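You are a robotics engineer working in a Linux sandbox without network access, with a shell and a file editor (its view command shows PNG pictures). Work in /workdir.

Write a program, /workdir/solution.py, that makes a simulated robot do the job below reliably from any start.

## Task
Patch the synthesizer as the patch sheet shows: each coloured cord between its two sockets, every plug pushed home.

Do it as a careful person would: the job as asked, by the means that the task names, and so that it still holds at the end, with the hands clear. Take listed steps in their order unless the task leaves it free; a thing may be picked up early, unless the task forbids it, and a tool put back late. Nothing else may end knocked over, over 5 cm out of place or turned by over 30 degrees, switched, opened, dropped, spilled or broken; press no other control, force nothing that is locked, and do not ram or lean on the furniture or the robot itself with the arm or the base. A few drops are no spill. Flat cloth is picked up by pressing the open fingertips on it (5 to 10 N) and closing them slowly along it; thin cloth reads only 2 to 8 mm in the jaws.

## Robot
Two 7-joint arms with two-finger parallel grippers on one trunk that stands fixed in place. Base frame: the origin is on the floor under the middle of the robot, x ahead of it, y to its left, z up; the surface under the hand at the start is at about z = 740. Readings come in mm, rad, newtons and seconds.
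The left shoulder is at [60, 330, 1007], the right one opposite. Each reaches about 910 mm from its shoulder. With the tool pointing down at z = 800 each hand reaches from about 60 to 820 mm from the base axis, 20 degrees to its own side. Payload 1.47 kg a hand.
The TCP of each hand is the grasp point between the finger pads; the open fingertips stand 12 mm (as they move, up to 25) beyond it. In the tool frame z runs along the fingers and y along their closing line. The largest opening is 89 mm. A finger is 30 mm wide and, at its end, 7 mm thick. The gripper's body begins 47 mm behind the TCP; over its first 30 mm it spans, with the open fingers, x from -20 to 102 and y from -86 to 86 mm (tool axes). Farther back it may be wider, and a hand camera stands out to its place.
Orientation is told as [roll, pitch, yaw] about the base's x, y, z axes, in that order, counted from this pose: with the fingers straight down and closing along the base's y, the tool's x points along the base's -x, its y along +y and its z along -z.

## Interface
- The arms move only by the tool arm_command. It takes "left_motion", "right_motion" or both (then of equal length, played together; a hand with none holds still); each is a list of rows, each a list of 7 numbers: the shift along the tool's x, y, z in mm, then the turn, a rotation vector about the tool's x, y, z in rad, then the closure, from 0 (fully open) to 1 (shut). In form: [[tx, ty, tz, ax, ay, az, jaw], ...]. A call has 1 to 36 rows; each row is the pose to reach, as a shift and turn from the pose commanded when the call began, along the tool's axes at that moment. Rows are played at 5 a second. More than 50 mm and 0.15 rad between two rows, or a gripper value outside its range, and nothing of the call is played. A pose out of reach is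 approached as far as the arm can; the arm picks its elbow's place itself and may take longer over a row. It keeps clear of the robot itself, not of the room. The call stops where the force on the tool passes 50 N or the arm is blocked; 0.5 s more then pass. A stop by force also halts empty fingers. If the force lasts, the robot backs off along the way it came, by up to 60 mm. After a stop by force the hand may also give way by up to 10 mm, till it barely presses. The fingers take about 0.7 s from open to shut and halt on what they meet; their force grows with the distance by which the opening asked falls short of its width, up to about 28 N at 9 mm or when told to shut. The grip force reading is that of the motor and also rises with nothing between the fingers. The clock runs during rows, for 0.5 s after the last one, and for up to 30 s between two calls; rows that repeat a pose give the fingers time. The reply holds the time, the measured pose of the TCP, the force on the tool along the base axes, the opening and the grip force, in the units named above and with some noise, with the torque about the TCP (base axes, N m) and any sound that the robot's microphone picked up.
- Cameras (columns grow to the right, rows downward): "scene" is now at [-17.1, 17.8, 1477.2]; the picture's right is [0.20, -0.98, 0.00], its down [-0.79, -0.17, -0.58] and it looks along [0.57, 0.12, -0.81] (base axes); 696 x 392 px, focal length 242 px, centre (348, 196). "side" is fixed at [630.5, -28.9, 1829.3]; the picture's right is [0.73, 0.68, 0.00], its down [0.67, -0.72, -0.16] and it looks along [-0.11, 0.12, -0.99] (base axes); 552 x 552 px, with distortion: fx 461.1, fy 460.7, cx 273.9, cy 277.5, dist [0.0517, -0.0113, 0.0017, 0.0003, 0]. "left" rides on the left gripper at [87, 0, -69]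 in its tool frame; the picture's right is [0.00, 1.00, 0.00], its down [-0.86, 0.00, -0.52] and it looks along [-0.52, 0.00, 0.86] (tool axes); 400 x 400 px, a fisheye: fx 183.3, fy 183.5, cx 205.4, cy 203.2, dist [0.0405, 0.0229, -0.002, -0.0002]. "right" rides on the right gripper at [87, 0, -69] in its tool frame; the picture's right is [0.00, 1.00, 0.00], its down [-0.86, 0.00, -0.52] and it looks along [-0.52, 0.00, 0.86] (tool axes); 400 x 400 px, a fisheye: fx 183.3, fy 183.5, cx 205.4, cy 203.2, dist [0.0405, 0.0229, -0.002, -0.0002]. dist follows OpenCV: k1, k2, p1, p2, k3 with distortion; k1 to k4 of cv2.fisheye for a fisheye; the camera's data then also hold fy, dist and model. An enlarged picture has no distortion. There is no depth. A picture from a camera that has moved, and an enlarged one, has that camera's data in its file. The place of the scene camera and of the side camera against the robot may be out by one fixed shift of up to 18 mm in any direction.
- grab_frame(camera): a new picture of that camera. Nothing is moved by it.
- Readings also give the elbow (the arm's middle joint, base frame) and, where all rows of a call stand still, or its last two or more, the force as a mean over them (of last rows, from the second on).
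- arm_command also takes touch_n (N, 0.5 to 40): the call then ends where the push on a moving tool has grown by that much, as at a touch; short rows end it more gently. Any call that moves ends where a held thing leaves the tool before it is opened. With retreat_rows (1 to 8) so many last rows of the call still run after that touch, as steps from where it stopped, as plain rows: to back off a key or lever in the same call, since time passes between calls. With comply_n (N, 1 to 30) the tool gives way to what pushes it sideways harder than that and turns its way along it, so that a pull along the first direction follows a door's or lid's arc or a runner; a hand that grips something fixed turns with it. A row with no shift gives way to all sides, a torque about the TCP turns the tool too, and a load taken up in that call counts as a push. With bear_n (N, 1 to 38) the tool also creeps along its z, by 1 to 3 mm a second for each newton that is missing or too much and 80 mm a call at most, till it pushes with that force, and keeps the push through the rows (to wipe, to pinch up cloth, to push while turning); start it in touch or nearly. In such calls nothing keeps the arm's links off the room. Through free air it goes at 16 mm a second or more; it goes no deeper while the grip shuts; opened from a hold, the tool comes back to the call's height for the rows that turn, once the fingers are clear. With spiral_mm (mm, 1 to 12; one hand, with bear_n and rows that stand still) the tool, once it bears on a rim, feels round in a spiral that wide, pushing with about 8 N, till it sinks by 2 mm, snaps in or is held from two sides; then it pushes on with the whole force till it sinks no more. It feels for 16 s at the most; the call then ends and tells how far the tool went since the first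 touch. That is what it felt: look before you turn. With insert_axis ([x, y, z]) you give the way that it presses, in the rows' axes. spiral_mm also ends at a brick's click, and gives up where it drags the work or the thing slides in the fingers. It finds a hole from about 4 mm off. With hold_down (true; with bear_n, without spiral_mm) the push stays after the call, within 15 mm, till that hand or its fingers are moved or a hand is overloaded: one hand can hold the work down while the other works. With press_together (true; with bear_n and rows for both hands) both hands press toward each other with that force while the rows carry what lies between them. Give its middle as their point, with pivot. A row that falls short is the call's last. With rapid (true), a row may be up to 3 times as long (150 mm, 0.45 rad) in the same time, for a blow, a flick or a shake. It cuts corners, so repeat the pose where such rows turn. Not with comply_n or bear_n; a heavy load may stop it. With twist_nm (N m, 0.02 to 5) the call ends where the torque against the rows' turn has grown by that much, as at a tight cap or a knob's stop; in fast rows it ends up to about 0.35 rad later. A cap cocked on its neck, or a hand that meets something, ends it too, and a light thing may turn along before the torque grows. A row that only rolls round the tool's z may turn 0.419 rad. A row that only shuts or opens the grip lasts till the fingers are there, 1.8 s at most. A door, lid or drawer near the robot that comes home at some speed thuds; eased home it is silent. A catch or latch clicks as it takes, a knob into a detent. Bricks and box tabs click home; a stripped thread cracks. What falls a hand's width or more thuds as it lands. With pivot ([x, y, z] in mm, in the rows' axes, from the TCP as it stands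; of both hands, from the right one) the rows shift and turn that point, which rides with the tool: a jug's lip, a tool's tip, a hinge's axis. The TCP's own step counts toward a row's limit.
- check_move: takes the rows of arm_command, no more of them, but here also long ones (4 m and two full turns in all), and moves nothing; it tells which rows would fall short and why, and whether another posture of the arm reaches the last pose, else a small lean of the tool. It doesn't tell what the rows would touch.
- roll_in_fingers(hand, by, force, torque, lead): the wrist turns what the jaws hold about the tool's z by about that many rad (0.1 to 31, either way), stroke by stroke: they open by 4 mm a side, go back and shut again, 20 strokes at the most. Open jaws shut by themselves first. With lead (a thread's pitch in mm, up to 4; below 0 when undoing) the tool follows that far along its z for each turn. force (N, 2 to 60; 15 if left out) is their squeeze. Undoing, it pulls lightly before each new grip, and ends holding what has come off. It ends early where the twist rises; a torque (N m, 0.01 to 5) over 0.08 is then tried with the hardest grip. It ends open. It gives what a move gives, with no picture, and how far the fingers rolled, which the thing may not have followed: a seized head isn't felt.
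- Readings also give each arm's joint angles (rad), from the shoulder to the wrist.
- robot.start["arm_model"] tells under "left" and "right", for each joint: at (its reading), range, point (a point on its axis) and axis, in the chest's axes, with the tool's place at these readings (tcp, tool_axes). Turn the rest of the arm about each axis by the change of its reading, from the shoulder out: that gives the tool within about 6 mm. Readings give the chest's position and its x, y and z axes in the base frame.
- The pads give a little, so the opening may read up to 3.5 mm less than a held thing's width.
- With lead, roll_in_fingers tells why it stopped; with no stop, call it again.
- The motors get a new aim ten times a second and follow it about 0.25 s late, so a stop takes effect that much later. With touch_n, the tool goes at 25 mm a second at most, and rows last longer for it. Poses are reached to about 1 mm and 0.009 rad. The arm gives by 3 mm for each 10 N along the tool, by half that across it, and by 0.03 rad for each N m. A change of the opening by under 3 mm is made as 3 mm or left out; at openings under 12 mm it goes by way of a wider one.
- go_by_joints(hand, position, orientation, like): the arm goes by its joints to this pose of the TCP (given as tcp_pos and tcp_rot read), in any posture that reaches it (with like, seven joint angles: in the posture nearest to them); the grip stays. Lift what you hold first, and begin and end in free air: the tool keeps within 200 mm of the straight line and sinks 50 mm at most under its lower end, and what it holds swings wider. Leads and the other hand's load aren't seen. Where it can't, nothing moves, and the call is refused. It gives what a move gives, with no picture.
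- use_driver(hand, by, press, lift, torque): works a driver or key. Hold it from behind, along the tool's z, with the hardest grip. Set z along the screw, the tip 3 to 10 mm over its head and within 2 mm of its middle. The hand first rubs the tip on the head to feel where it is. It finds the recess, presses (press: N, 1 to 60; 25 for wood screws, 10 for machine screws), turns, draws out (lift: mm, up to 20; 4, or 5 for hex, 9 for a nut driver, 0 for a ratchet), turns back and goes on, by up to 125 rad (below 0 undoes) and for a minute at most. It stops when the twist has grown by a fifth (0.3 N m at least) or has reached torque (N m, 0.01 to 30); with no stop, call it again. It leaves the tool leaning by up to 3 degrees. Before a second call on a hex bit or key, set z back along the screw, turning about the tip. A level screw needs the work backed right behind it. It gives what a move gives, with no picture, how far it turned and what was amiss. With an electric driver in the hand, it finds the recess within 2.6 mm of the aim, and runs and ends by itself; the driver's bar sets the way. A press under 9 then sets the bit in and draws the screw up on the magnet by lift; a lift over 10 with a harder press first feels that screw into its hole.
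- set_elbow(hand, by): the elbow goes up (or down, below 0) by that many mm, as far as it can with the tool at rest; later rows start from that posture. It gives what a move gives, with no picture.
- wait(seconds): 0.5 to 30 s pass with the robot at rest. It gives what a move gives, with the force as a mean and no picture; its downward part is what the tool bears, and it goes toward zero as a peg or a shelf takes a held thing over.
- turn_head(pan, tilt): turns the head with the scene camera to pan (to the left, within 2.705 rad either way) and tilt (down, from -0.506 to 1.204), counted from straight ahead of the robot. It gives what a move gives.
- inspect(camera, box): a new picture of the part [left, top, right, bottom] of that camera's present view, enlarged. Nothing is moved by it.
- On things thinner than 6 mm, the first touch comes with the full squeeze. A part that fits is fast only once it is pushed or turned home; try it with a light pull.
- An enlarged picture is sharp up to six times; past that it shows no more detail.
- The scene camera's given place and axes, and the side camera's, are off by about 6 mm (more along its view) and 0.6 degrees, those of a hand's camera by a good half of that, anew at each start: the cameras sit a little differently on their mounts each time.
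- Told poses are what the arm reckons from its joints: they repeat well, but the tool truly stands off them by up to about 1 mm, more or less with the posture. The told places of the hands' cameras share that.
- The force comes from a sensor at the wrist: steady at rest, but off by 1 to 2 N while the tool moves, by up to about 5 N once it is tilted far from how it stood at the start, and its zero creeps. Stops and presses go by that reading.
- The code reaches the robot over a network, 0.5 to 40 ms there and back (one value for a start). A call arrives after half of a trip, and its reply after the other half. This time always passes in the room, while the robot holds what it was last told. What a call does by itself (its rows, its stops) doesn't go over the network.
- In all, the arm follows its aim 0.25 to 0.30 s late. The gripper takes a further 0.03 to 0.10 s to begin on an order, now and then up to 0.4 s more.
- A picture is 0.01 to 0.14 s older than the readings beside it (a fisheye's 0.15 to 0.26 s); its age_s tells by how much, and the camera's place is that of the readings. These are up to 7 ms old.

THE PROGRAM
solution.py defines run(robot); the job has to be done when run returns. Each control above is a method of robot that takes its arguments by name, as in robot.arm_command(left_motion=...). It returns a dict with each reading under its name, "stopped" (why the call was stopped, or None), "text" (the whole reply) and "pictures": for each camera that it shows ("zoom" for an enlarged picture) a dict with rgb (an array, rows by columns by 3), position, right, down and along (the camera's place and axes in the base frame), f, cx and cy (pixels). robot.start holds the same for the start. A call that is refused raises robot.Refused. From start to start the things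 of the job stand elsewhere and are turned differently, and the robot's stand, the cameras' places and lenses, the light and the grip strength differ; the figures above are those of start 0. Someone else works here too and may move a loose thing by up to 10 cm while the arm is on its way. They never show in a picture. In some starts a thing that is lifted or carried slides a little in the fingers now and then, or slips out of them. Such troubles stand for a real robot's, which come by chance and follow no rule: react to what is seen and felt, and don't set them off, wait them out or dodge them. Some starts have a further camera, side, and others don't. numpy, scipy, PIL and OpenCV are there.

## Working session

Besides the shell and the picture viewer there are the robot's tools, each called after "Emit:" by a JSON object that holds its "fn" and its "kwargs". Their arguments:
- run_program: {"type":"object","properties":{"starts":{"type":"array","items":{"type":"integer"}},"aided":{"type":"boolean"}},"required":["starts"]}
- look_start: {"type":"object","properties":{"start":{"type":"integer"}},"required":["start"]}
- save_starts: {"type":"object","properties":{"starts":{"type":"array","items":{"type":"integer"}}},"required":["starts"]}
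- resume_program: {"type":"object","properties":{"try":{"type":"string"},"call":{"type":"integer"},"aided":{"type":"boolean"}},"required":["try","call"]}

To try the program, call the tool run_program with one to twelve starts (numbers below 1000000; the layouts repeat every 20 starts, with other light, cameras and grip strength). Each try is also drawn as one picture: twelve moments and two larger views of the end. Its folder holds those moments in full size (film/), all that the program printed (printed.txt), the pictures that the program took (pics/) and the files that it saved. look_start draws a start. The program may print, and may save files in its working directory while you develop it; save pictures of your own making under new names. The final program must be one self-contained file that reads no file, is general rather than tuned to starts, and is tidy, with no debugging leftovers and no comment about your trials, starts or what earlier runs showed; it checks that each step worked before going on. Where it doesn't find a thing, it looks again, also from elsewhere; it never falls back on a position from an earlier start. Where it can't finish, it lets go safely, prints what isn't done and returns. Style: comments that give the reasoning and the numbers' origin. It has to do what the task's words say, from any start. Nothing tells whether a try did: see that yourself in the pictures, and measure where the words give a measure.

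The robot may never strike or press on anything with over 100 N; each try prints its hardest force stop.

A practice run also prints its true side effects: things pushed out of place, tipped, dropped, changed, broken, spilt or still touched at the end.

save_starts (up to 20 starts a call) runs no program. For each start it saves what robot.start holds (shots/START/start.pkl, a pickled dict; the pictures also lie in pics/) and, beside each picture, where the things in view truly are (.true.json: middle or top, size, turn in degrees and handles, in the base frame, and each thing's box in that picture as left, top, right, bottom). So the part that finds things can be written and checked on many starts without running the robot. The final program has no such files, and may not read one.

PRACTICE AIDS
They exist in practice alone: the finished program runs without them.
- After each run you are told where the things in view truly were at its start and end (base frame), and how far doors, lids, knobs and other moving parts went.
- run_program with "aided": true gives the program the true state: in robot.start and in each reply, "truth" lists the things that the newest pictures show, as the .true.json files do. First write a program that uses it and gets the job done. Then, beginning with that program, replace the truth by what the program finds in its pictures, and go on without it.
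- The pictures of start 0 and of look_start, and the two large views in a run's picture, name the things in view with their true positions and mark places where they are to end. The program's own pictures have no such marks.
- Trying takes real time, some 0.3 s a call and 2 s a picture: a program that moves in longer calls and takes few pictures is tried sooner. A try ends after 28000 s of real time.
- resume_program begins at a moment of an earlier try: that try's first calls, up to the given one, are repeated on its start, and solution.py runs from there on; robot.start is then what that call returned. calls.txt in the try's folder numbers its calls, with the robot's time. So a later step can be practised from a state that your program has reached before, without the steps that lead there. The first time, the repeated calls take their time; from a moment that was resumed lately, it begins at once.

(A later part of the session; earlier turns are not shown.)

```bash
cd /workdir && cat src/70_task.py
```

```text
# ---------------------------------------------------------------------------------------------------- the job

class Patcher:
    """Looks, plans and plugs, one plug at a time, each time from what is seen anew."""

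    def __init__(self, robot):
        self.body = Body(robot)
        self.room = self.planner = self.face = None
        self.patch = {}
        self.failures = collections.Counter()
        self.load = None  # the hand that holds a plug, its colour and its pose in the tool's axes

    def log(self, *words):  # DBG
        log(self.body, *words)  # DBG
    def truth(self, colour, near):  # DBG
        things = [t for t in self.body.reading.get("truth") or [] if t["name"] == colour + " patch plug"]  # DBG
        t = min(things, key=lambda t: np.linalg.norm(t["centre"] - near), default=None)  # DBG
        return t and ("TRUE-est", np.round(t["centre"] - near, 1).tolist(), t["yaw"], t["tilt"])  # DBG

    # ------------------------------------------------------------------------------------------------ looking

    def park(self, hand):
        body, goal = self.body, parking(self.body.arms[hand], hand)
        if np.abs(body.joints(hand) - goal).max() > 0.3:
            body.swing(hand, goal)

    def survey(self):
        """Find the synthesizer, calibrate the cameras on its sockets, and read the sheet."""
        body = self.body
        for hand in HANDS:
            self.park(hand)
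        for pan, (x, y, half) in itertools.product((0.0, 0.4, -0.4), ((620, -40, 220), (560, 0, 380))):
            body.turn_head(pan, 0.9)
            middle = np.array([x, y + 600 * pan, PANEL_Z])
            view = body.look("scene", corners(middle, half, 1.3 * half), 0)
            panel = find_panel(view, middle, half, 1.3 * half)
            if panel:
                break
        else:
            raise Trouble("the synthesizer was not found")
        view = body.look("scene", corners(panel.middle, 120, 170), 10)
        panel = find_panel(view, panel.middle, 110, 160) or panel
        self.face = print_map(view, face_grid(panel, 0, 2.0))
        sights = [("scene", view, rings_in(view, panel))]
        for hand in HANDS:
            sights += self.calibration_sights(hand, panel)
        panel, body.fix = fit_panel(sights, panel, {"scene": (12, 0.01), "left": (4, 0.006), "right": (4, 0.006)})
        self.log("panel", panel.middle, panel.yaw, [len(s[2]) for s in sights], {k: v.round(3).tolist() for k, v in body.fix.items()})  # DBG
        table = find_table(body.look("scene", corners(np.array([700, 0, TABLE_Z]), 550, 1000), 0), panel)
        for behind, aside, half in ((260, 0, 330), (260, 0, 480), (260, 300, 330), (260, -300, 330), (450, 0, 400)):
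            near = (panel.middle + behind * heading(0.0) + aside * heading(np.pi / 2)) * [1, 1, 0] + TABLE_Z * UP
            found = read_sheet(body.look("scene", [*corners(near, 60, half), near + [200, 0, 300]], 0), near)
            if found:
                break
        else:
            raise Trouble("the patch sheet could not be read")
        sheet, self.patch = found
        self.log("sheet", sheet.foot, sheet.yaw, behind, aside, half, self.patch)  # DBG
        self.room = Room(panel, sheet, table)
        self.planner = Planner(body.arms, self.room)

    def calibration_sights(self, hand, panel):
        """Two views of the sockets, with the hand turned by 2 rad between them: that tells its camera's offsets from
        the panel's. The hand leans outward for the reach and keeps its fingertips 120 mm over the panel."""
        body, arm = self.body, self.body.arms[hand]
        target = panel.socket(2, 2.5 - SIDE[hand])
        out = azimuth(target - arm.shoulder)
        lean = np.interp(span(target - arm.shoulder), (500, 800), (0.15, 0.55))
        frames = turn(-lean * heading(out + np.pi / 2)) @ axes(-UP, heading(out + np.array([1.0, -1.0, 0.0])))
        poses = Pose(target, frames).shifted(-160 * UP)
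        body.swing(hand, arm.posture(poses[0])[0])
        sights = []
        for i in range(3):
            body.glide(hand, poses[i], twist=0.3, settle=2)
            view = body.look(hand, panel.sockets(), 40)
            seen, match = track_panel(view, panel, self.face, 120, 0.3)
            rings = rings_in(view, seen) if match > 0.12 else {}
            if len(rings) >= 6:
                sights.append((hand, view, rings))
            if len(sights) == 2:
                break
        self.park(hand)
        return sights

    def locate_panel(self, name, view, reach):
        """Check that the synthesizer stands where it stood, and follow it if not."""
        room = self.room
        seen, match = track_panel(view, room.panel, self.face, reach, 0.4)
        moved = np.abs(seen.sockets() - room.panel.sockets()).max()
        self.log("track", name, match, moved)  # DBG
        if match > 0.12:
            rings = rings_in(view, seen)
            if len(rings) >= 5:
                room.panel = fit_panel([(name, view, rings)], seen, {})[0]
            elif moved > 9:  # the tracking itself is good to 6 mm at the outer sockets
                room.panel = seen

    def scan(self, colours, tiles):
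        """The plugs of these colours that the head camera sees on some square tiles of the table."""
        room, found = self.room, []
        litter = {colour: [np.empty((0, 2))] for colour in colours}
        for x, y, half_x, half_y in tiles:
            grid = level_grid(np.array([x, y, TABLE_Z + BODY_R]), half_x, half_y)
            view = self.body.look("scene", corners(grid.mean((0, 1)), half_x, half_y), 30)
            coarse = grid[::4, ::4]
            clear = (inside(room.table, coarse) > 5) & ~room.panel.hides(view, coarse, 5) & ~room.sheet.hides(view, coarse, 15)
            allowed = np.kron(clear, np.ones((4, 4), bool))[:grid.shape[0], :grid.shape[1]]
            for colour in colours:
                found += plugs_in(view, colour, grid, allowed)
                litter[colour].append(coarse[clear & (view.sample(colour_map(view, colour), coarse) > 0.5)][:, :2])
        room.litter.update({colour: np.vstack(spots) for colour, spots in litter.items()})
        plugs = []
        for plug in sorted(found, key=lambda p: -p.score):
            same = [other for other in plugs if other.colour == plug.colour]
            if len(same) < 2 and all(np.linalg.norm(other.at(-10) - plug.at(-10)) > 12 for other in same):
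                plugs.append(plug)
        self.log("scan", " ".join("%s(%.0f,%.0f,%.0f|%.2f)" % (p.colour[0], *p.middle[:2], np.degrees(azimuth(p.axis)), p.score) for p in plugs))  # DBG
        return plugs

    # ------------------------------------------------------------------------------------------------ choosing

    def open_sockets(self, colour):
        return [socket for socket in self.patch[colour] if socket not in self.room.plugged]

    def fast_socket(self, colour):
        """The socket in which the cord already sits with one end, if any."""
        return next((socket for socket in self.patch[colour] if socket in self.room.plugged), None)

    def awkwardness(self, plug):
        """Cords on or beside a pin may get pinched with it."""
        beside = plug.at([12, 25, 38])[:, None] + np.multiply.outer([-14, 0, 14], np.cross(plug.axis, UP))
        return (np.mean(worse(self.room.free(beside, plug.colour), 12, -8)) + 4 * self.failures[plug.colour]
                + worse(self.room.panel.outside(plug.at(PINCH)), 80, -40) + 10 * max(0, 0.75 - plug.score))

    def plan_for(self, plug):
        """The best way to bring this plug to a socket, or else nearer to that; None if there is none."""
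        room, planner = self.room, self.planner
        fast, sockets = self.fast_socket(plug.colour), self.open_sockets(plug.colour)
        picks = [pick for hand in HANDS if planner.reach(hand, plug.at(PINCH)) < 800
                 for pick in planner.picks(hand, plug, bool(fast))]
        options = []
        for socket, pick in itertools.product(sockets, picks):
            if fast:
                way, cost = azimuth(room.panel.socket(*fast) - room.panel.socket(*socket)), 0
            else:
                way, cost = planner.landing(socket, next(s for s in sockets if s != socket), plug.colour)
            reach = planner.reach(OTHER[pick.picker], room.panel.socket(*socket))
            if reach < 800:
                options.append((pick.cost + cost + worse(reach, 660, 850), cost, pick, socket, way))
        plans = []
        for _, cost, pick, socket, way in sorted(options, key=lambda option: option[0]):
            plan = planner.transfer(pick, plug, socket, room.anchor(fast) if fast else None, way)
            if plan:
                plan.cost += cost
                plans.append(plan)
                if plan.cost < 8:
                    return plan
        if min((plan.cost for plan in plans), default=NO_WAY) > 15:
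            way = planner.landing(fast, sockets[0], plug.colour)[0] if fast else None
            for pick in picks:
                path, cost = planner.laying(pick.picker, pick.lift[-1], pick.lifted, pinched(pick.grasp, plug, 1.0),
                                            plug.colour, fast, way)
                if cost < NO_WAY:
                    plans.append(Plan(**{**vars(pick), "cost": pick.cost + cost + 15}, plug=plug, socket=None, lay=path))
        return min(plans, key=lambda plan: plan.cost, default=None)

    def choose(self):
        """Look at the table and plan the next step. A cord that is begun is finished first. Of the others, those
        come first that lie in front of the case, where plugs are laid down, and those for its back rows."""
        room = self.room
        self.locate_panel("scene", self.body.look("scene", corners(room.panel.middle, 170, 250), 0), 120)
        colours = [colour for colour in self.patch if self.open_sockets(colour)]
        x, y = room.panel.middle[:2]
        whole = [(x + dx, y + dy, 170, 250) for dx in (-170, 130) for dy in (-460, 0, 460) if dx < 0 or dy]
        begun = [colour for colour in colours if self.fast_socket(colour)]
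        plugs = []
        for colour in begun:
            place = room.panel.socket(*self.fast_socket(colour))
            plugs += self.scan([colour], [(place[0] - 90, place[1], 200, 280)])
        if not plugs:
            plugs = self.scan(colours, whole)

        def rank(plug):
            offset = plug.middle - room.panel.middle
            in_front = offset @ room.panel.back < CASE[0] and abs(offset @ room.panel.left) < CASE[2] + 70
            return self.awkwardness(plug) - 3 * in_front + max(row for row, _ in self.patch[plug.colour])

        plans = []
        for plug in sorted(plugs, key=rank):
            plan = self.plan_for(plug)
            if plan:
                plan.cost += self.awkwardness(plug)
                plans.append(plan)
            if len(plans) == 3 or (plan and plan.cost < 12):
                break
        if not plans:
            raise Trouble("no plug was seen within reach")
        return min(plans, key=lambda plan: plan.cost)

    # ------------------------------------------------------------------------------------------------ handling

    def examine(self, plan):
        """The plan's plug as the picker's camera sees it from two sides."""
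        body, hand, plug = self.body, plan.picker, plan.plug
        if body.pose(hand).stride(plan.grasp, 150, 0.6) > 1:
            body.swing(hand, plan.above)
        views = []
        for pose in viewpoints(plan.grasp, plan.facing):
            body.move(hand, pose, opening=PIN_OPENING, settle=2)
            views.append(body.look(hand, plug.at([TAIL - 20, TIP]), 35))
        grid = level_grid(plug.at(-10), 40, 40)
        near = [seen for view in views for seen in plugs_in(view, plug.colour, grid, True)]
        if not near:
            raise Trouble(f"the {plug.colour} plug is no longer where it lay")
        plug = min(near, key=lambda seen: np.linalg.norm(seen.at(-10) - plug.at(-10)) - 20 * cord_side(views[0], seen))
        across = unit(np.cross(UP, plug.axis))
        plug = fit_plug(views, plug, [2 * plug.axis, 2 * across, 5 * UP], [0.06 * across, 0.2 * UP])
        self.log("examine", plug.middle, plug.axis, plug.score, "moved", plug.middle - plan.plug.middle, self.truth(plug.colour, plug.middle))  # DBG
        if plug.score < 0.55:
            raise Trouble(f"the {plug.colour} plug is not seen clearly")
        return plug

    def pick(self, plan, plug):
        """Pinch the plug's pin."""
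        body, hand = self.body, plan.picker
        lean = np.clip(np.clip(-np.arcsin(plug.axis[2]), -0.3, 0.3) + plan.extra, -0.35, 0.35)
        grasp = pinch_pose(plug, plan.facing, lean, self.room.floor(plug.at(PINCH)))
        body.move(hand, grasp.shifted(-18 * UP), step=20, settle=1)
        stopped = body.glide(hand, grasp, step=4, touch_n=4)
        self.log("down", stopped, body.pose(hand).place - grasp.place, body.force(hand))  # DBG
        if body.pose(hand).stride(grasp, 4, 0.05) > 1:
            raise Trouble(f"the fingers met something beside the {plug.colour} plug")
        width = body.grip(hand, 0)
        self.log("pinch", width, body.force(hand))  # DBG
        if not 2 * PIN_R - 1.5 < width < 2 * PIN_R + 1:
            raise Trouble(f"the fingers closed to {width:.1f} mm, which is not the {plug.colour} plug's pin")
        self.load = hand, plug.colour, pinched(body.pose(hand), plug, plan.side if plan.socket else 1.0)

    def hand_over(self, plan):
        """Offer the plug, and take it by the body with the other hand."""
        body, (picker, colour, held) = self.body, self.load
        setter = OTHER[picker]
        body.move(picker, *plan.lift, plan.meeting @ held.inverse(), step=30)
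        self.log("offered", body.width(picker), body.force(picker), body.joints(picker))  # DBG
        body.swing(setter, plan.wait)
        pose = body.pose(picker) @ held
        body.move(setter, *approach(pose, plan.lean)[:2], opening=40, step=25, settle=2)
        view = body.look(setter, pose.point(np.outer([TAIL, TIP], UP)), 22)
        # The picker's jaws leave the plug free only in their own plane, which this camera faces.
        seen = fit_plug([view], Plug(colour, pose.place, pose.z), [3 * pose.y, 4 * pose.z], [0.1 * pose.y])
        self.log("offer seen", (seen.middle - pose.place) @ pose.axes, seen.axis @ pose.axes, seen.score, self.truth(colour, seen.middle))  # DBG
        if seen.score < 0.35:
            raise Trouble(f"the {colour} plug is not seen in the {picker} hand")
        pose = Pose(seen.middle, axes(seen.axis, pose.x))
        body.move(setter, *approach(pose, plan.lean)[2:], step=12, settle=1)
        width = body.grip(setter, 0)
        self.log("grip", width, body.force(setter), body.force(picker))  # DBG
        if not 2 * BODY_R - 2 < width < 2 * BODY_R + 1:
            raise Trouble(f"the fingers closed to {width:.1f} mm, which is not the {colour} plug's body")
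        held = body.pose(setter).inverse() @ pose
        self.load = setter, colour, Pose(held.place * [1, 0, 1], axes(held.z * [1, 0, 1], held.x * [1, 0, 1]))
        body.grip(picker, PIN_OPENING)
        body.move(picker, *withdrawal(body.pose(picker)))
        self.park(picker)

    def insert(self, plan):
        """Carry the plug to its socket, feel it into the hole and push it home."""
        body, room, (hand, colour, held) = self.body, self.room, self.load

        def over(place, height):
            return upright(place, height, plan.yaw) @ held.inverse()

        def depth():
            return PANEL_Z - (body.pose(hand) @ held).point(TIP * UP)[2]

        body.move(hand, plan.via @ held.inverse(), step=30)
        body.move(hand, over(room.panel.socket(*plan.socket), plan.height), step=20, settle=2)
        self.log("hover", body.width(hand), body.force(hand), body.joints(hand))  # DBG
        self.locate_panel(hand, body.look(hand, room.panel.socket(*plan.socket), 90), 120)
        place = room.panel.socket(*plan.socket)
        body.move(hand, over(place, plan.height), over(place, 16), step=15, settle=2)
        view = body.look(hand, [place, place + 50 * UP], 16)
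        ring = ring_centre(view, place, 7)
        self.log("ring", ring if ring is None else (view.on_plane(ring, place) - place) @ body.pose(hand).axes)  # DBG
        if ring is not None:
            place = view.on_plane(ring, place)
        # The jaws centre the plug along y, so whatever error is left lies along x.
        clear = 7
        for aside in (0, 1.6, -1.6, 3.2, -3.2, 4.8, -4.8):
            aim = place + aside * heading(plan.yaw)
            body.move(hand, over(aim, clear), step=6, settle=2)
            if not aside: body.look(hand, [place, place + 40 * UP], 14); self.log("aligned", body.force(hand), body.pose(hand).place - over(place, clear).place, np.degrees(plan.yaw), self.truth(colour, (body.pose(hand) @ held).place))  # DBG
            stopped = body.glide(hand, over(aim, -10), step=2, touch_n=3)
            self.log("feel", aside, stopped, depth(), body.force(hand))  # DBG
            if depth() > 6:
                break
            clear = 4 - depth()
            body.glide(hand, body.pose(hand) + 4 * UP)
        else:
            body.glide(hand, over(place, 60))
            raise Trouble(f"the {colour} plug did not find its socket")
        # The arm gives by 3 mm for each 10 N, so the push aims 9 mm beyond home.
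        for _ in range(3):
            stopped = body.glide(hand, over(aim, -39), step=2.5, touch_n=32)
            self.log("push", stopped, depth(), body.force(hand))  # DBG
            if "snap" in body.reading["text"]:
                break
        else:
            print("NO SNAP", colour)
        body.glide(hand, body.pose(hand) + 0.28 * body.force(hand)[2] * UP)
        self.log("in", depth(), body.force(hand), self.truth(colour, place + 5 * UP))  # DBG
        room.plugged[plan.socket] = colour
        self.let_go(hand)

    def lay(self, *path):
        """Lay the held plug down at the end of the path."""
        body, hand = self.body, self.load[0]
        body.move(hand, *path[:-1], step=30)
        body.glide(hand, path[-1], step=5, touch_n=4)
        self.let_go(hand)

    def let_go(self, hand):
        """Open, go straight off whatever the hand is at, then up and away."""
        body = self.body
        if self.load and self.load[0] == hand:
            self.load = None
        if body.opening[hand] < PIN_OPENING:
            body.grip(hand, PIN_OPENING)
        if np.abs(body.joints(hand) - parking(body.arms[hand], hand)).max() > 0.3:
            clear = body.pose(hand).shifted(-60 * UP)
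            body.glide(hand, clear, self.planner.raised(hand, clear, max(1000.0, clear.place[2])), step=30)
            self.park(hand)

    def recover(self):
        """After a trouble: the empty hands go away, and a plug that is still held is laid on the table."""
        body = self.body
        if self.load and body.width(self.load[0]) < 3:
            self.load = None
        for hand in sorted(HANDS, key=lambda hand: body.pose(hand).z[2]):
            if not self.load or hand != self.load[0]:
                self.let_go(hand)
        if self.load:
            hand, colour, held = self.load
            fast = self.fast_socket(colour)
            way = self.planner.landing(fast, self.open_sockets(colour)[0], colour)[0] if fast else None
            self.lay(*self.planner.laying(hand, body.pose(hand), body.joints(hand), held, colour, fast, way)[0])

    def step(self):
        """Bring one plug to its socket, or nearer to that."""
        plan = self.choose()
        self.failures[plan.plug.colour] += 1
        for _ in range(2):
            self.log("PLAN", plan.plug.colour, plan.socket, plan.picker, "c%.1f f%d" % (plan.cost, plan.facing), *((plan.meeting.place, np.degrees(azimuth(plan.meeting.z)), plan.side, plan.lean, np.degrees(wrap(plan.yaw)), plan.height) if plan.socket else ()))  # DBG
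            plug = self.examine(plan)
            if np.linalg.norm(plug.at([TAIL, TIP]) - plan.plug.at([TAIL, TIP]), axis=1).max() < 15:
                break
            picker, plan = plan.picker, self.plan_for(plug)
            if not plan:
                raise Trouble(f"the {plug.colour} plug lies where no hand can take it")
            if plan.picker != picker:
                self.let_go(picker)
        else:
            raise Trouble(f"the {plug.colour} plug is seen differently each time")
        self.pick(plan, plug)
        if plan.socket:
            self.hand_over(plan)
            self.insert(plan)
        else:
            self.lay(*plan.lift, *plan.lay)
        self.failures[plug.colour] -= 1

    def work(self):
        self.survey()
        for _ in range(LIMIT):
            if not any(self.open_sockets(colour) for colour in self.patch):
                break
            try:
                self.step()
            except Trouble as trouble:
                print("Trying again:", trouble)
                self.log("TROUBLE", str(trouble))  # DBG
                self.body.look("scene", self.room.panel.middle + -100 * heading(0.0), 400)  # DBG
                self.recover()
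        self.body.look("scene", corners(self.room.panel.middle, 150, 200), 20)  # DBG
        print("open:", {c: self.open_sockets(c) for c in self.patch if self.open_sockets(c)})  # DBG


LIMIT = 22
PIN_OPENING = 26.0


def run(robot):
    try:
        Patcher(robot).work()
    except Trouble as trouble:
        print("Not done:", trouble)
```

```bash
cd /workdir && cat src/60_plan.py src/58_room.py
```

```text
# ---------------------------------------------------------------------------------------------------- planning

# The picker's 30 mm wide fingers cover the pin from 5 mm before the body on. Shut, they end 25.3 mm beyond the TCP,
# so that they stay just off the table with the pin's axis 20.5 mm beyond it.
PINCH, PINCH_DEPTH, FINGER_LENGTH = 25.0, 20.5, 25.3
# The setter holds the body's back 20 mm, which keeps its fingertips 10 mm off the panel and leaves the cord 40 mm
# to bend out under the palm.
PAD_ON_PLUG, PAD_ON_TOOL = -14.0, 16.0
TETHER = 190.0   # how far apart two plugs' tails may be, 25 mm up the cord each: 267 mm of cord, less 25 to spare
DANGLE_Z = 1060.0  # with one plug this high the other hangs free
NO_WAY = 40.0    # a cost from which on a move is not tried


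def worse(value, good, bad):
    """A cost that is 0 up to good and grows as a square, to NO_WAY at bad."""
    return NO_WAY * np.maximum(0, (value - good) / (bad - good)) ** 2


def pinch_pose(plug, facing, lean, floor):
    """The picker's pose on a lying plug's pin. Its camera is on the cord's side for facing = 1, on the tip's for -1;
    its top leans toward the tip by lean."""
    ahead = heading(azimuth(plug.axis))
    down = -np.multiply.outer(np.cos(lean), UP) - np.multiply.outer(np.sin(lean), ahead)
    pose = Pose(plug.at(PINCH) - PINCH_DEPTH * down, axes(down, -np.multiply.outer(facing, ahead)))
    corner = pose.place[..., 2] - FINGER_LENGTH * np.cos(lean) - 15 * np.abs(np.sin(lean))
    return pose + np.multiply.outer(np.maximum(0, floor + 1.2 - corner), UP)


def viewpoints(grasp, facing):
    """Two poses from which the picker's camera looks steeply down on the plug's body, past its own fingers."""
    return [grasp.shifted(np.multiply.outer(facing - 1, [35, 0, 0]) + [0, aside, -65]) for aside in (35, -35)]


def pinched(tool, plug, side):
    """The plug's pose in the picker's axes once the jaws have centred it. A plug's z points to its tip; its x is the
    side that the setter's camera will be on, here that of the picker's +y or -y."""
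    middle, axis = tool.inverse().point(plug.middle), plug.axis @ tool.axes
    return Pose(middle * [1, 0, 1], axes(axis * [1, 0, 1], np.multiply.outer(side, [0, 1, 0])))


def grip_pose(lean):
    """The setter's pose in the plug's axes. Leaning toward the shoulder gives 270 mm more reach a radian."""
    return Pose(PAD_ON_PLUG * UP, turn(np.multiply.outer(lean, [0, 1, 0]))).shifted(-PAD_ON_TOOL * UP)


def upright(socket, height, yaw):
    """The pose of a plug whose tip is so high over a socket."""
    return Pose(socket + (height + TIP) * UP, axes(-UP, heading(yaw)))


def approach(plug_pose, lean):
    """The setter's way onto a plug, from the upper side so that the cord is brushed down: wait, look, near, hold."""
    return [plug_pose.shifted(offset) @ grip_pose(lean) for offset in ([55, 0, -100], [25, 0, -45], [8, 0, -8], [0, 0, 0])]


def withdrawal(tool):
    """The picker's way off a plug that it has handed over."""
    return [tool.shifted(-70 * UP), tool.shifted(-120 * UP) + np.multiply.outer(np.maximum(0, 1000 - tool.place[..., 2]), UP)]


def parking(arm, hand):
    """The posture in which a hand is out of the head camera's way and of the other hand's."""
    return arm.posture(Pose([340, 430 * SIDE[hand], 1080], axes(-UP, heading(0.0))))[0]


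class Planner:
    """Chooses among many ways of doing each step by following them all with the arms' models."""

    def __init__(self, arms, room):
        self.arms, self.room = arms, room
        self.parked = {hand: arms[hand].balls(parking(arms[hand], hand)) for hand in HANDS}

    def reach(self, hand, points):
        return span(points - self.arms[hand].shoulder)

    def raised(self, hand, pose, z):
        """The pose lifted to z and drawn in as far as the reach shrinks: 715 mm at z = 850, 610 at 1100."""
        out = pose.place - self.arms[hand].shoulder
        excess = np.maximum(0, span(out) - np.interp(z, (850, 1100), (690, 570)))
        return pose + (np.multiply.outer(z - pose.place[..., 2], UP) - excess[..., None] * heading(azimuth(out)))

    def cost(self, hand, q, miss):
        balls = self.arms[hand].balls(q)
        return (self.arms[hand].strain(q) + worse(miss, 0.002, 0.01) + self.room.crowding(balls)
                + worse(gap(balls, self.parked[OTHER[hand]]), 40, 0))

    def follow(self, hand, poses, q=None):
        """Follow the poses from the postures q, or from the best for the first pose. Gives the postures at all the
        poses and the cost of the worst moment."""
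        arm = self.arms[hand]
        q, miss = arm.posture(poses[0]) if q is None else (q, 0.0)
        postures, cost = [q], self.cost(hand, q, miss)
        for start, end in zip(poses, poses[1:]):
            count = int(np.ceil(start.stride(end, 80, 0.35) + 1e-6))
            for share in np.arange(1, count + 1) / count:
                pose = start.toward(end, share)
                q, miss = arm.solve(pose, np.broadcast_to(q, (*pose.place.shape[:-1], 7)), 4, 0.1)
                cost = np.maximum(cost, self.cost(hand, q, miss))
            postures.append(q)
        return postures, cost

    def picks(self, hand, plug, tethered):
        """The ways to pinch a plug and to lift it, the best for each way that the hand can face."""
        slope = -np.arcsin(plug.axis[2])
        facing, extra = choices((1.0, -1.0), (0.0, 0.2, -0.2))
        lean = np.clip(np.clip(slope, -0.3, 0.3) + extra, -0.35, 0.35)
        grasp = pinch_pose(plug, facing, lean, self.room.floor(plug.at(PINCH)))
        path = [self.raised(hand, grasp, 940.0), *viewpoints(grasp, facing), grasp]
        if tethered:
            path.append(grasp + 45 * UP)
        else:
            # The cord is drawn out from under whatever lies on it, then lifted till its other end hangs free, and
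            # taken to the front along the case's side.
            panel = self.room.panel
            path.append(grasp + (30 * heading(azimuth(plug.axis)) + 45 * UP))
            path.append(self.raised(hand, grasp + -60 * panel.back, DANGLE_Z))
            behind = np.maximum(0, (path[-1].place - panel.middle) @ panel.back - CASE[0] + 140)
            path.append(path[-1] + -np.multiply.outer(behind, panel.back))
        postures, cost = self.follow(hand, path)
        cost = cost + 10 * np.abs(lean - slope) + (facing < 0) + worse(self.reach(hand, grasp.place), 600, 1100)
        best = {min(np.flatnonzero(facing == way), key=cost.__getitem__) for way in (1, -1)}
        return [Plan(cost=cost[i], picker=hand, facing=facing[i], extra=extra[i], above=postures[0][i], grasp=grasp[i],
                     lift=[pose[i] for pose in path[4:]], lifted=postures[-1][i]) for i in best if cost[i] < NO_WAY]

    def landing(self, socket, partner, colour):
        """The heading from a socket in which the cord's other plug had best lie, and its cost. That plug has to be
        on free table, within reach of a hand whose fellow reaches the partner socket."""
        room = self.room
        ways = np.arange(36) * np.pi / 18
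        line = room.panel.socket(*socket) + np.multiply.outer([125, 160, 195, 230], heading(ways))
        line[..., 2] = TABLE_Z
        reach = np.min([worse(self.reach(hand, line[2]), 600, 900) + worse(self.reach(hand, line[2]), 330, 150)
                        + worse(self.reach(OTHER[hand], room.panel.socket(*partner)), 690, 800) for hand in HANDS], 0)
        cost = (reach + worse(room.panel.outside(line[0]), 80, -40) + worse(inside(room.table, line[-1]), 60, -20)
                + worse(room.sheet.distance(line[-1]), 200, 50) + worse(room.free(line, colour).min(0), 50, -70)
                + np.cos(ways - room.panel.yaw) + 1)
        return ways[cost.argmin()], cost.min()

    def insertions(self, hand, socket, cord_way, height):
        """The ways to hold a plug over and in a socket; its cord leaves the hand on the side away from the camera."""
        yaw, lean = choices(np.arange(18) * np.pi / 9, (0.0, 0.15, -0.15, 0.3, -0.3))
        place = self.room.panel.socket(*socket)
        path = [upright(place, h, yaw) @ grip_pose(lean) for h in (height, BODY_FRONT - TIP)]
        postures, cost = self.follow(hand, path)
        cost = cost + 8 * np.abs(lean) + worse(np.abs(wrap(yaw + np.pi - cord_way)), 0.5, 6.0)
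        best = np.argsort(cost)[:16]
        best = best[cost[best] < NO_WAY]
        return yaw[best], lean[best], postures[0][best], cost[best]

    def meetings(self, anchor):
        """Poses of a plug for the hand-over, and their costs. It points down at a slant so that its cord hangs to
        one side; a cord that is fast at anchor has to lead there."""
        if anchor is None:
            x, y, way = choices((320, 380, 440, 500), (-220, -75, 75, 220), np.arange(12) * np.pi / 6)
            places = np.column_stack([x, y, np.full(len(x), DANGLE_Z - 40)])
        else:
            radius, z, around, aside = choices((130, 170, 210), (860, 900), np.arange(18) * np.pi / 9, (-0.6, 0, 0.6))
            places, way = anchor + radius[:, None] * heading(around), around + aside
            places[:, 2] = z
        poses = Pose(places, axes(np.sin(0.6) * heading(way) - np.cos(0.6) * UP, UP))
        if anchor is None:  # should it slip, the cord has to fall on the table
            hanging = places - 60 * heading(way)
            cost = worse(self.room.panel.outside(hanging), 90, -30) + worse(inside(self.room.table, hanging), 150, -30)
        else:
            cost = (worse(np.linalg.norm(poses.point((TAIL - 25) * UP) - anchor, axis=1), TETHER - 15, TETHER + 15)
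                    + worse(self.room.panel.outside(places), 70, -40) + 2 * np.abs(aside))
        return poses[cost < NO_WAY / 2], cost[cost < NO_WAY / 2]

    def transfer(self, pick, plug, socket, anchor, cord_way):
        """The best way from a pick to a socket, or None. cord_way is the heading from the socket to the anchor, or
        to where the other plug is to lie."""
        picker, setter = pick.picker, OTHER[pick.picker]
        place = self.room.panel.socket(*socket)
        height = self.room.hurdle(socket, cord_way if anchor is None else None)
        yaw, lean, over, set_cost = self.insertions(setter, socket, cord_way, height)
        poses, cost = self.meetings(anchor)
        if not len(yaw) or not len(cost):
            return None
        index, side = choices(np.arange(len(cost)), (1.0, -1.0))
        offer = poses[index] @ pinched(pick.grasp, plug, side).inverse()
        (_, offered, *_), pick_cost = self.follow(picker, [pick.lift[-1], offer, *withdrawal(offer)], pick.lifted)
        pick_cost = pick_cost + cost[index] + np.linalg.norm(offer.place - pick.lift[-1].place, axis=1) / 400

        m, s = choices(np.argsort(pick_cost)[:50], np.arange(len(yaw)))
        meeting = poses[index[m]]
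        if anchor is None:  # the dangling plug touches down tip first 230 mm out, and topples as the hand goes on
            via = upright(place + 280 * heading(cord_way), DANGLE_Z - 110 - PANEL_Z, yaw[s])
        else:
            via = meeting.toward(upright(place, height, yaw[s]), 0.6)
            via = Pose(meeting.place * [1, 1, 0] + upright(place, height, 0.0).place * UP, via.axes)
        path = [upright(place, height, yaw[s]) @ grip_pose(lean[s]), via @ grip_pose(lean[s]),
                *approach(meeting, lean[s])[::-1]]
        postures, carry_cost = self.follow(setter, path, over[s])
        apart = np.min([gap(self.arms[setter].balls(q), self.arms[picker].balls(offered[m])) for q in postures[2:]], 0)
        total = (pick.cost + pick_cost[m] + set_cost[s] + carry_cost + worse(apart, 9, 0)
                 + np.linalg.norm(rotvec(flip(meeting.axes) @ path[0].axes), axis=1) / 2)
        i = total.argmin()
        if total[i] > NO_WAY:
            return None
        return Plan(**{**vars(pick), "cost": total[i]}, plug=plug, socket=socket, side=side[m[i]], meeting=meeting[i],
                    wait=postures[-1][i], lean=lean[s[i]], yaw=yaw[s[i]], via=via[i], height=height)

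    def laying(self, hand, start, q, held, colour, socket, way):
        """The best way from the pose start to lay a held plug down, as poses, and its cost. A cord that is fast in
        a socket is laid from there toward the heading way; a free one is laid out in front of the case, toward the
        other hand."""
        room = self.room
        if socket is not None:
            aside, radius = choices((0, 0.3, -0.3, 0.6, -0.6), (190, 205))
            way = way + aside
            places = room.panel.socket(*socket) + radius[:, None] * heading(way)
            cost = (5 * np.abs(aside) + (radius < 200) + worse(room.free(places, colour), 50, -70)
                    + worse(room.panel.outside(places), 70, -10))
        else:
            x, y, way = choices(np.arange(280, 561, 40), (-180, -90, 0, 90), -np.pi / 2 + np.arange(-3, 4) * 0.3)
            places, way = np.column_stack([x, y * SIDE[hand], x * 0]), way * SIDE[hand]
            line = places - np.multiply.outer(np.arange(-40, 380, 30), heading(way))
            cost = (worse(self.reach(OTHER[hand], places), 540, 760) + worse(room.free(line, colour).min(0), 40, -90)
                    + worse(inside(room.table, line).min(0), 70, 0) + worse(room.panel.outside(line).min(0), 70, 0))
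        # The plug comes down as flat as the hand allows: a setter, whose z is the plug's, slants at 0.8 rad.
        slant = 0.8 * (held.z[2] > 0.7)
        lying = axes(np.cos(slant) * heading(way) - np.sin(slant) * UP, UP)
        lying = Pose(places * [1, 1, 0] + (TABLE_Z + BODY_R + 1 + TIP * np.sin(slant)) * UP, lying)
        down = min((lying @ Pose(0 * UP, turn(roll * UP)) @ held.inverse() for roll in np.arange(4) * np.pi / 2),
                   key=lambda tool: tool.z[0, 2] - 0.1 * tool.x[0, 2])
        corner = down.place[:, 2] + FINGER_LENGTH * down.z[:, 2] - 15 * np.abs(down.x[:, 2])
        down = down + np.multiply.outer(np.maximum(0, TABLE_Z + 1.2 - corner), UP)
        path = [down + 70 * UP, down]
        if socket is None:
            path.insert(0, down + (-270 * heading(way) + (DANGLE_Z - TABLE_Z - 30) * UP))
        cost = cost + self.follow(hand, [start, *path], q)[1]
        return [pose[cost.argmin()] for pose in path], cost.min()


# ---------------------------------------------------------------------------------------------------- the room

class Room:
    """What is known of the table and the things on it."""

    def __init__(self, panel, sheet, table):
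        self.panel, self.sheet, self.table = panel, sheet, table
        self.plugged = {}  # socket: colour
        self.litter = {}   # colour: the points of the table where that cord was last seen

    def floor(self, point):
        return PANEL_Z if self.panel.outside(point) < 0 else TABLE_Z

    def anchor(self, socket):
        """Where the cord of a plug in this socket can first bend."""
        return self.panel.socket(*socket) + (BODY_FRONT - TAIL + 25) * UP

    def free(self, points, but):
        """The level distance from the points to the nearest lying cord of any colour but one, up to 200 mm."""
        spots = np.vstack([[[1e4, 1e4]], *(spots for colour, spots in self.litter.items() if colour != but)])
        return np.minimum(spatial.cKDTree(spots).query(points[..., :2])[0], 200)

    def hurdle(self, socket, way):
        """How high the tip is carried to a socket. Plugs stand 40 mm high, but the lower a cord's first plug comes
        in, from the heading way, the less the other one is dragged after it."""
        if way is None:
            return 60.0
        place = self.panel.socket(*socket)
        near = [distance_to_segment(self.panel.socket(*s), place, place + 200 * heading(way)) for s in self.plugged]
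        return 60.0 if min(near, default=99) < 26 else 30.0

    def crowding(self, balls):
        """The cost of an arm's nearness to the table, the case, its plugs, the sheet and the robot's trunk."""
        height, aside = balls[..., 2], self.panel.outside(balls)
        behind = (balls - self.panel.middle) @ self.panel.back > 1.5 * ROW_PITCH  # there the knobs stand, 20 mm high
        hard = np.minimum(height - TABLE_Z, np.hypot(np.maximum(aside, 0), np.maximum(height - PANEL_Z - 20 * behind, 0)))
        for socket in self.plugged:
            place = self.panel.socket(*socket)
            hard = np.minimum(hard, distance_to_segment(balls, place, place + 25 * UP) + 2)
        trunk = (balls[..., 0] - BALL_R)[..., :len(HAND_BALLS)].min(-1)
        # The fingers' ball has to come close. For the rest of the arm, the cords that arch over the panel count too.
        arches = np.hypot(np.maximum(aside + 20, 0), np.maximum(height - PANEL_Z - 90, 0)) - BALL_R
        return (worse((hard - BALL_R)[..., 0], 5, -10) + worse((hard - BALL_R)[..., 1:].min(-1), 22, -8)
                + worse((self.sheet.distance(balls) - BALL_R).min(-1), 50, 10) + worse(trunk, 170, 90)
                + bool(self.plugged) * np.clip(-arches[..., 3:].min(-1) / 15, 0, 3))
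```

```bash
cd /workdir && cat src/55_body.py src/50_arm.py src/30_plugs.py
```

```text
# ---------------------------------------------------------------------------------------------------- the robot

TOOL_AT_ZERO = np.diag([-1.0, 1.0, -1.0])  # the tool's axes at roll = pitch = yaw = 0
FULL_OPENING = 89.0
LENS = Pose([87, 0, -69], axes([-0.516, 0, 0.857], np.array([0, 1, 0])))  # a hand's camera, from the description


def log(body, *words):  # DBG
    print("%6.1f" % body.reading["t"], *[np.round(w, 2) if isinstance(w, (float, np.ndarray)) else w[:17] if isinstance(w, str) and w.startswith("stopped") else w for w in words], file=open("log.txt", "a"), flush=True)  # DBG
class Body:
    """The robot's controls in terms of poses."""

    def __init__(self, robot):
        self.robot, self.reading = robot, robot.start
        chest = np.array(robot.start["chest position"])
        self.arms = {hand: Arm(robot.start["arm_model"][hand], chest) for hand in HANDS}
        self.opening = {hand: FULL_OPENING for hand in HANDS}
        self.lenses = {name: robot.start["pictures"][name] for name in ("scene", *HANDS)}
        self.fix = {name: np.zeros(6) for name in self.lenses}

    def pose(self, hand):
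        return Pose(self.reading[hand + "_tcp_pos"],
                    Rotation.from_euler("xyz", self.reading[hand + "_tcp_rot"]).as_matrix() @ TOOL_AT_ZERO)

    def joints(self, hand):
        return np.array(self.reading[hand + "_joint angles"])

    def width(self, hand):
        return self.reading[hand + "_gripper_width"]

    def force(self, hand):
        return np.array(self.reading[hand + "_contact_force"])

    def rest(self, seconds=0.5):
        self.reading = self.robot.wait(seconds=seconds)

    def play(self, hand, poses, **options):
        """One call with a row for each pose. Rows count from the pose last commanded, which is the measured one
        only in free air; giving poses as offsets from the measured one keeps whatever push there is."""
        closure = 1 - self.opening[hand] / FULL_OPENING
        offsets = [self.pose(hand).inverse() @ pose for pose in poses]
        rows = [[*offset.place.tolist(), *rotvec(offset.axes).tolist(), closure] for offset in offsets]
        self.reading = self.robot.arm_command(**{hand + "_motion": rows}, **options)
        if "heard" in self.reading["text"] or np.linalg.norm(self.force(hand)) > 8 and not options: log(self, "   note", hand, self.force(hand), re.findall("heard.*", self.reading["text"]))  # DBG
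        return self.reading["stopped"]

    def glide(self, hand, *poses, step=40.0, twist=0.14, opening=None, settle=0, **options):
        """Go through the poses in straight lines, easing in and out. Returns why it was stopped, if it was."""
        if opening is not None:
            self.opening[hand] = float(opening)
        path = [self.pose(hand), *poses]
        ends = np.cumsum([0] + [max(a.stride(b, step, twist), 1e-6) for a, b in zip(path, path[1:])])
        count = int(np.ceil(ends[-1] + (1 if ends[-1] > 2 else 0)))
        pace = np.ones(count)
        pace[[0, -1]] = 0.5
        rows = []
        for at in ends[-1] * np.cumsum(pace) / pace.sum():
            leg = min(int(np.searchsorted(ends, at)), len(poses)) - 1
            rows.append(path[leg].toward(path[leg + 1], (at - ends[leg]) / (ends[leg + 1] - ends[leg])))
        rows += rows[-1:] * settle
        # The rows of one call turn by less than half a turn, so that their rotation vectors never wrap.
        for part in np.array_split(np.arange(len(rows)), -(-len(rows) // min(36, int(2.9 / twist)))):
            stopped = self.play(hand, [rows[i] for i in part], **options)
            if stopped:
                return stopped
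        return None

    def move(self, hand, *poses, **options):
        """A glide that has to arrive."""
        stopped = self.glide(hand, *poses, **options)
        if stopped or self.pose(hand).stride(poses[-1], 12, 0.08) > 1:
            raise Trouble(f"the {hand} hand did not get where it was sent ({stopped or 'it fell short'})")

    def grip(self, hand, opening):
        self.opening[hand] = float(opening)
        self.play(hand, [self.pose(hand)])
        return self.width(hand)

    def swing(self, hand, q):
        """Go by the joints to a posture."""
        tool = self.arms[hand].forward(q)[0]
        angles = Rotation.from_matrix(tool.axes @ TOOL_AT_ZERO).as_euler("xyz")
        try:
            self.reading = self.robot.go_by_joints(hand=hand, position=tool.place.tolist(),
                                                   orientation=angles.tolist(), like=q.tolist())
        except self.robot.Refused as refusal:
            raise Trouble(f"the {hand} arm found no way ({refusal})") from refusal
        if self.reading["stopped"]:
            raise Trouble(f"the {hand} arm was stopped ({self.reading['stopped']})")

    def turn_head(self, pan, tilt):
        self.reading = self.robot.turn_head(pan=pan, tilt=tilt)
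        self.lenses["scene"] = self.robot.grab_frame(camera="scene")["pictures"]["scene"]

    def camera(self, name):
        """A camera's pose before calibration. A hand's is reckoned from the tool's pose, so that what it sees is
        placed exactly relative to the tool; the place that the pictures tell strays by 0.7 mm from that."""
        if name == "scene":
            lens = self.lenses[name]
            return Pose(lens["position"], np.column_stack([lens["right"], lens["down"], lens["along"]]))
        return self.pose(name) @ LENS

    def look(self, name, points, margin):
        """An enlarged picture that holds the points with margin mm around them."""
        lens, camera = self.lenses[name], self.camera(name)
        local = camera.inverse().point(np.atleast_2d(points))
        if name == "scene":
            flat, depth = local[:, :2] / local[:, 2:], local[:, 2:]
        else:  # a fisheye: the distance from the picture's centre goes with the angle
            aside = np.linalg.norm(local[:, :2], axis=1, keepdims=True) + 1e-6
            angle = np.arctan2(aside, local[:, 2:])
            flat = local[:, :2] / aside * angle * (1 + lens["dist"][0] * angle ** 2 + lens["dist"][1] * angle ** 4)
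            depth = np.linalg.norm(local, axis=1, keepdims=True)
        pixels, room = [lens["cx"], lens["cy"]] + lens["f"] * flat, lens["f"] * margin / depth
        size = np.array(lens["rgb"].shape[1::-1])
        box = [*np.clip((pixels - room).min(0), 0, size - 20), *np.clip((pixels + room).max(0), 20, size)]
        picture = self.robot.inspect(camera=name, box=[float(b) for b in box])["pictures"]["zoom"]
        return View(picture, camera.place, camera.axes).fixed(self.fix[name])


# ---------------------------------------------------------------------------------------------------- kinematics

# The hand as balls (x, y, z, radius in tool axes), fitted to its outline with the fingers half open.
HAND_BALLS = np.array([(0, 0, -18, 30), (0, 48, -42, 20), (0, -48, -42, 20), (0, 18, -78, 38), (0, -18, -78, 38),
                       (0, 0, -122, 48), (-42, 0, -98, 24), (93, 0, -80, 21), (60, 0, -104, 10), (0, 0, -170, 46),
                       (0, 0, -220, 46), (0, 0, -262, 50)], float)
BALL_R = np.concatenate([HAND_BALLS[:, 3], np.full(6, 55.0)])  # and six more for the forearm


class Arm:
    """One arm's kinematics, from the robot's own model. All methods also take whole arrays of postures."""

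    def __init__(self, model, chest):
        self.at = np.array(model["at"])
        self.low, self.high = np.array(model["range"]).T
        self.points = np.array(model["point"]) + chest
        self.axis = unit(model["axis"])
        self.skew = np.array([np.cross(np.eye(3), a) for a in self.axis])
        self.tool = Pose(np.array(model["tcp"]) + chest, turn(rotvec(np.array(model["tool_axes"]).T)))
        self.shoulder = self.points[0]

    def forward(self, q):
        """The tool's pose, and each joint's point and axis."""
        change = (q - self.at)[..., None, None]
        turns = np.eye(3) + np.sin(change) * self.skew + (1 - np.cos(change)) * (self.skew @ self.skew)
        rotation, shift = np.eye(3), np.zeros(3)
        points, directions = np.empty((2, *q.shape, 3))
        for i in range(7):
            points[..., i, :], directions[..., i, :] = rotation @ self.points[i] + shift, rotation @ self.axis[i]
            rotation = rotation @ turns[..., i, :, :]
            shift = points[..., i, :] - rotation @ self.points[i]
        return Pose(shift, rotation) @ self.tool, points, directions

    def solve(self, pose, q, steps, tidy):
        """Joint angles for the poses by least steps from q, and how far they miss (1 is a radian or 300 mm).
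        With tidy, the spare freedom is spent on keeping the elbow up and the joints off their limits."""
        for left in range(steps, -1, -1):
            now, points, directions = self.forward(q)
            error = np.concatenate([(pose.place - now.place) / 300, rotvec(pose.axes @ flip(now.axes))], -1)
            miss = np.linalg.norm(error, axis=-1)
            if not left:
                return q, miss
            moves = np.concatenate([np.cross(directions, now.place[..., None, :] - points) / 300, directions], -1)
            wish = 4 * (np.maximum(0, self.low + 0.6 - q) - np.maximum(0, q - self.high + 0.6)) - q * np.eye(7)[2]
            wish = wish[..., None] * (tidy if left > steps / 2 else 0)
            damping = (1e-4 + 0.02 * miss ** 2)[..., None, None] * np.eye(6)
            change = (wish + moves @ np.linalg.solve(flip(moves) @ moves + damping,
                                                     error[..., None] - flip(moves) @ wish))[..., 0]
            q = np.clip(q + change / np.maximum(1, 2 * np.abs(change).max(-1, keepdims=True)), self.low, self.high)

    def strain(self, q):
        """A cost that grows near the joints' limits, a straight wrist, and a stretched elbow (straight at 0.4)."""
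        room = np.minimum(q - self.low, self.high - q)
        return (30 * np.sum(np.maximum(0, 0.5 - room) ** 2, -1) + 20 * np.maximum(0, 0.45 - np.abs(q[..., 5])) ** 2
                + 20 * np.maximum(0, 0.95 - q[..., 3]) ** 2 + 0.5 * q[..., 2] ** 2)

    def posture(self, poses):
        """For each of the poses the easiest posture with the elbow up, and how far it misses."""
        roll, spin = choices((0, 1.4, -1.4), (-1.8, 1.8))
        swing = azimuth(poses.place - self.shoulder)[..., None] * self.axis[0, 2]
        seeds = np.stack(np.broadcast_arrays(swing, 0.2, 0.0, 1.6, roll, 1.2, spin), -1).reshape(-1, 7)
        q, miss = self.solve(Pose(np.repeat(poses.place.reshape(-1, 3), 6, 0),
                                  np.repeat(poses.axes.reshape(-1, 3, 3), 6, 0)), seeds, 20, 0.3)
        best = (self.strain(q) + 1e3 * miss).reshape(-1, 6).argmin(1) + np.arange(0, len(q), 6)
        return q[best].reshape(*swing.shape[:-1], 7), miss[best].reshape(swing.shape[:-1])

    def balls(self, q):
        """The middles of the balls that stand for the hand and the forearm; BALL_R has their radii."""
        tool, points, _ = self.forward(q)
        return np.concatenate([tool.place[..., None, :] + HAND_BALLS[:, :3] @ flip(tool.axes),
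                               np.linspace(points[..., 3, :], points[..., 4, :], 6, axis=-2)], -2)


def gap(balls, others):
    """The least distance between two arms."""
    distances = np.linalg.norm(balls[..., None, :] - others[..., None, :, :], axis=-1)
    return (distances - BALL_R[:, None] - BALL_R).min((-1, -2))


# ---------------------------------------------------------------------------------------------------- plugs

# Hue in degrees after white balance, and how far it may stray: about half the way to the next colour.
HUES = {"red": (3, 14), "orange": (30, 13), "yellow": (56, 16), "green": (132, 40), "blue": (215, 28),
        "purple": (271, 28)}
COLOURS = ("white", *HUES)


def balanced(view):
    """The picture without its colour cast: table, panel and sheet are grey, and fill most of it."""
    pixels = view.rgb[::4, ::4].reshape(-1, 3)
    top = pixels.max(1)
    grey = pixels[(pixels.min(1) > 0.68 * top) & (top > 40) & (top < 245)]
    cast = np.median(grey / grey.mean(1, keepdims=True), axis=0) if len(grey) > 100 else np.ones(3)
    rgb = (view.rgb / cast).astype(np.float32)
    return np.where(view.rgb > 250, rgb.max(2, keepdims=True), rgb)  # a channel that is cut off stays the top one


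def colour_map(view, colour):
    """How much each pixel shows a cord of that colour, from 0 to 1."""
    if colour not in view.maps:
        hue, saturation, value = cv2.split(cv2.cvtColor(balanced(view), cv2.COLOR_RGB2HSV))
        if colour == "white":  # twice as bright as the table, which is the picture's middle grey
            middle = value[(value > 35) & (value < 170)]
            table = np.median(middle) if middle.size else 100.0
            share = np.clip((value / table - 1.3) / 0.5, 0, 1) * np.clip((0.3 - saturation) / 0.1, 0, 1)
        else:  # cords have a saturation of 0.45 to 0.75
            stray = np.abs((hue - HUES[colour][0] + 180) % 360 - 180) / HUES[colour][1]
            share = np.clip((saturation * value / (value + 25) - 0.14) / 0.2, 0, 1) * np.clip(3.5 - 3 * stray, 0, 1)
        view.maps[colour] = share.astype(np.float32)
    return view.maps[colour]


class Plug:
    """A plug as seen: its middle, the way its tip points, and how well its outline fitted (1 at best)."""

    def __init__(self, colour, middle, axis, score=0.0):
        self.colour, self.middle, self.axis, self.score = colour, np.asarray(middle, float), unit(axis), score

    def at(self, along):
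        return self.middle + np.multiply.outer(along, self.axis)


def outline_score(view, share, colour, middles, directions, slack):
    """For many poses at once: the colour slack mm inside the body's outline minus that slack mm outside it."""
    sight = unit(middles - view.place)
    cosine = np.sum(sight * directions, 1, keepdims=True)
    side = unit(np.cross(directions, sight) + 1e-9)
    bulge = np.cross(side, directions) * -np.sign(cosine)  # where the front rim sticks out farthest in the picture
    lengthwise = slack / np.sqrt(np.maximum(1 - cosine ** 2, 0.2))
    inside, outside = [], []
    for along, sign in itertools.product(np.linspace(BODY_BACK + 3, BODY_FRONT - 3, 5), (1, -1)):
        inside.append(along * directions + sign * (BODY_R - slack) * side)
        outside.append(along * directions + sign * (BODY_R + slack) * side)
    # The strain relief hides the middle of the back rim; on the front one a bright pin would pass for white.
    front = (0.75, 0.85) if colour == "white" else (0.2, 0.5, 0.8)
    for end, way, places in ((BODY_FRONT, 1, front), (BODY_BACK, -1, (0.8,))):
        for aside, sign in itertools.product(places, (1, -1)):
            rim = end * directions + BODY_R * (sign * aside * side + way * np.sqrt(1 - aside ** 2) * bulge)
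            inside.append(rim - way * lengthwise * directions)
            outside.append(rim + way * lengthwise * directions)
    step = view.sample(share, middles + np.array(inside)) - view.sample(share, middles + np.array(outside))
    return step.mean(0)


def fit_plug(views, plug, shifts, tilts, rounds=(3.0, 3.0, 2.2, 2.2, 1.5, 1.5, 1.2, 1.0, 1.0, 1.0)):
    """The pose near plug whose outline fits the views best. shifts and tilts are the ways, each as long as its
    uncertainty, in which its middle and its axis are free. A cloud of poses is narrowed down round by round."""
    free = len(shifts) + len(tilts)
    random = np.random.default_rng(0)
    mean, spread = np.zeros(free), np.eye(free)
    body = plug.at((BODY_BACK + BODY_FRONT) / 2)

    def poses(cloud):
        directions = unit(plug.axis + cloud[:, len(shifts):] @ np.array(tilts))
        return body + cloud[:, :len(shifts)] @ np.array(shifts) - (BODY_BACK + BODY_FRONT) / 2 * directions, directions

    def scores(cloud, slack, soft):
        return np.mean([outline_score(v, blur(colour_map(v, plug.colour), soft / v.pixel_size(body)), plug.colour,
                                      *poses(cloud), slack) for v in views], 0)

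    for slack in rounds:
        cloud = random.multivariate_normal(mean, spread, 300 * free)
        best = cloud[np.argsort(scores(cloud, slack, 0.7 * slack))[-15 * free:]]
        mean, spread = best.mean(0), 2 * np.cov(best.T) + 1e-6 * np.eye(free)
    middle, axis = poses(mean[None])
    return Plug(plug.colour, middle[0], axis[0], float(scores(mean[None], 1.8, 0.3)[0]))


def cord_side(view, plug):
    """Above 0 when the cord leaves the plug at the end that is taken for its back. A pin is neither coloured nor,
    where it mirrors something white, does it go on beyond its 30 mm."""
    share = colour_map(view, plug.colour)
    side = unit(np.cross(plug.axis, plug.middle - view.place))
    reach = np.arange(24, 64, 3.0)
    fan = np.linspace(-1, 1, 31)[:, None] * (reach - 18) * 0.6
    body = plug.at((BODY_BACK + BODY_FRONT) / 2)
    back, front = (view.sample(share, body + way * reach[:, None] * plug.axis + fan[..., None] * side).max(0).mean()
                   for way in (-1, 1))
    return float(back - front)


def plugs_in(view, colour, grid, allowed):
    """The plugs that lie level at the allowed points of a 1 mm grid, the clearest first."""
    share = colour_map(view, colour)
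    # A cord alone fills half of a 12 mm disc, a plug all of it; what also fills a wide ring is something bigger.
    thick, around = (cv2.filter2D(view.sample(share, grid), -1, annulus(*radii)) for radii in ((-1, 6), (10, 16)))
    thick *= allowed & (around < 0.55)
    soft = blur(share, 1.5 / view.pixel_size(grid[0, 0]))
    found = []
    while thick.max() > 0.72 and len(found) < 12:
        peak = grid[np.unravel_index(thick.argmax(), thick.shape)]
        near = np.linalg.norm(grid - peak, axis=2)
        spots = grid[(near < 14) & (thick > thick.max() - 0.12)][::3]
        ways = np.array([heading(a) for a in np.arange(36) * np.pi / 18])
        directions = np.tile(ways, (len(spots), 1))
        middles = np.repeat(spots, len(ways), 0) - (BODY_BACK + BODY_FRONT) / 2 * directions
        best = outline_score(view, soft, colour, middles, directions, 2.5).argmax()
        plug = Plug(colour, middles[best], directions[best])
        if cord_side(view, plug) < 0:
            plug = Plug(colour, plug.at(BODY_BACK + BODY_FRONT), -plug.axis)
        plug = fit_plug([view], plug, 2 * np.eye(3)[:2], [0.1 * np.cross(UP, plug.axis)], (2.2, 1.5, 1.5, 1.2, 1.2))
        thick[(near < 6) | (distance_to_segment(grid, *plug.at([BODY_BACK - 5, BODY_FRONT])) < 10)] = 0
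        found.append(plug)
    return sorted((p for p in found if p.score > 0.5 and cord_side(view, p) > 0.15), key=lambda p: -p.score)
```

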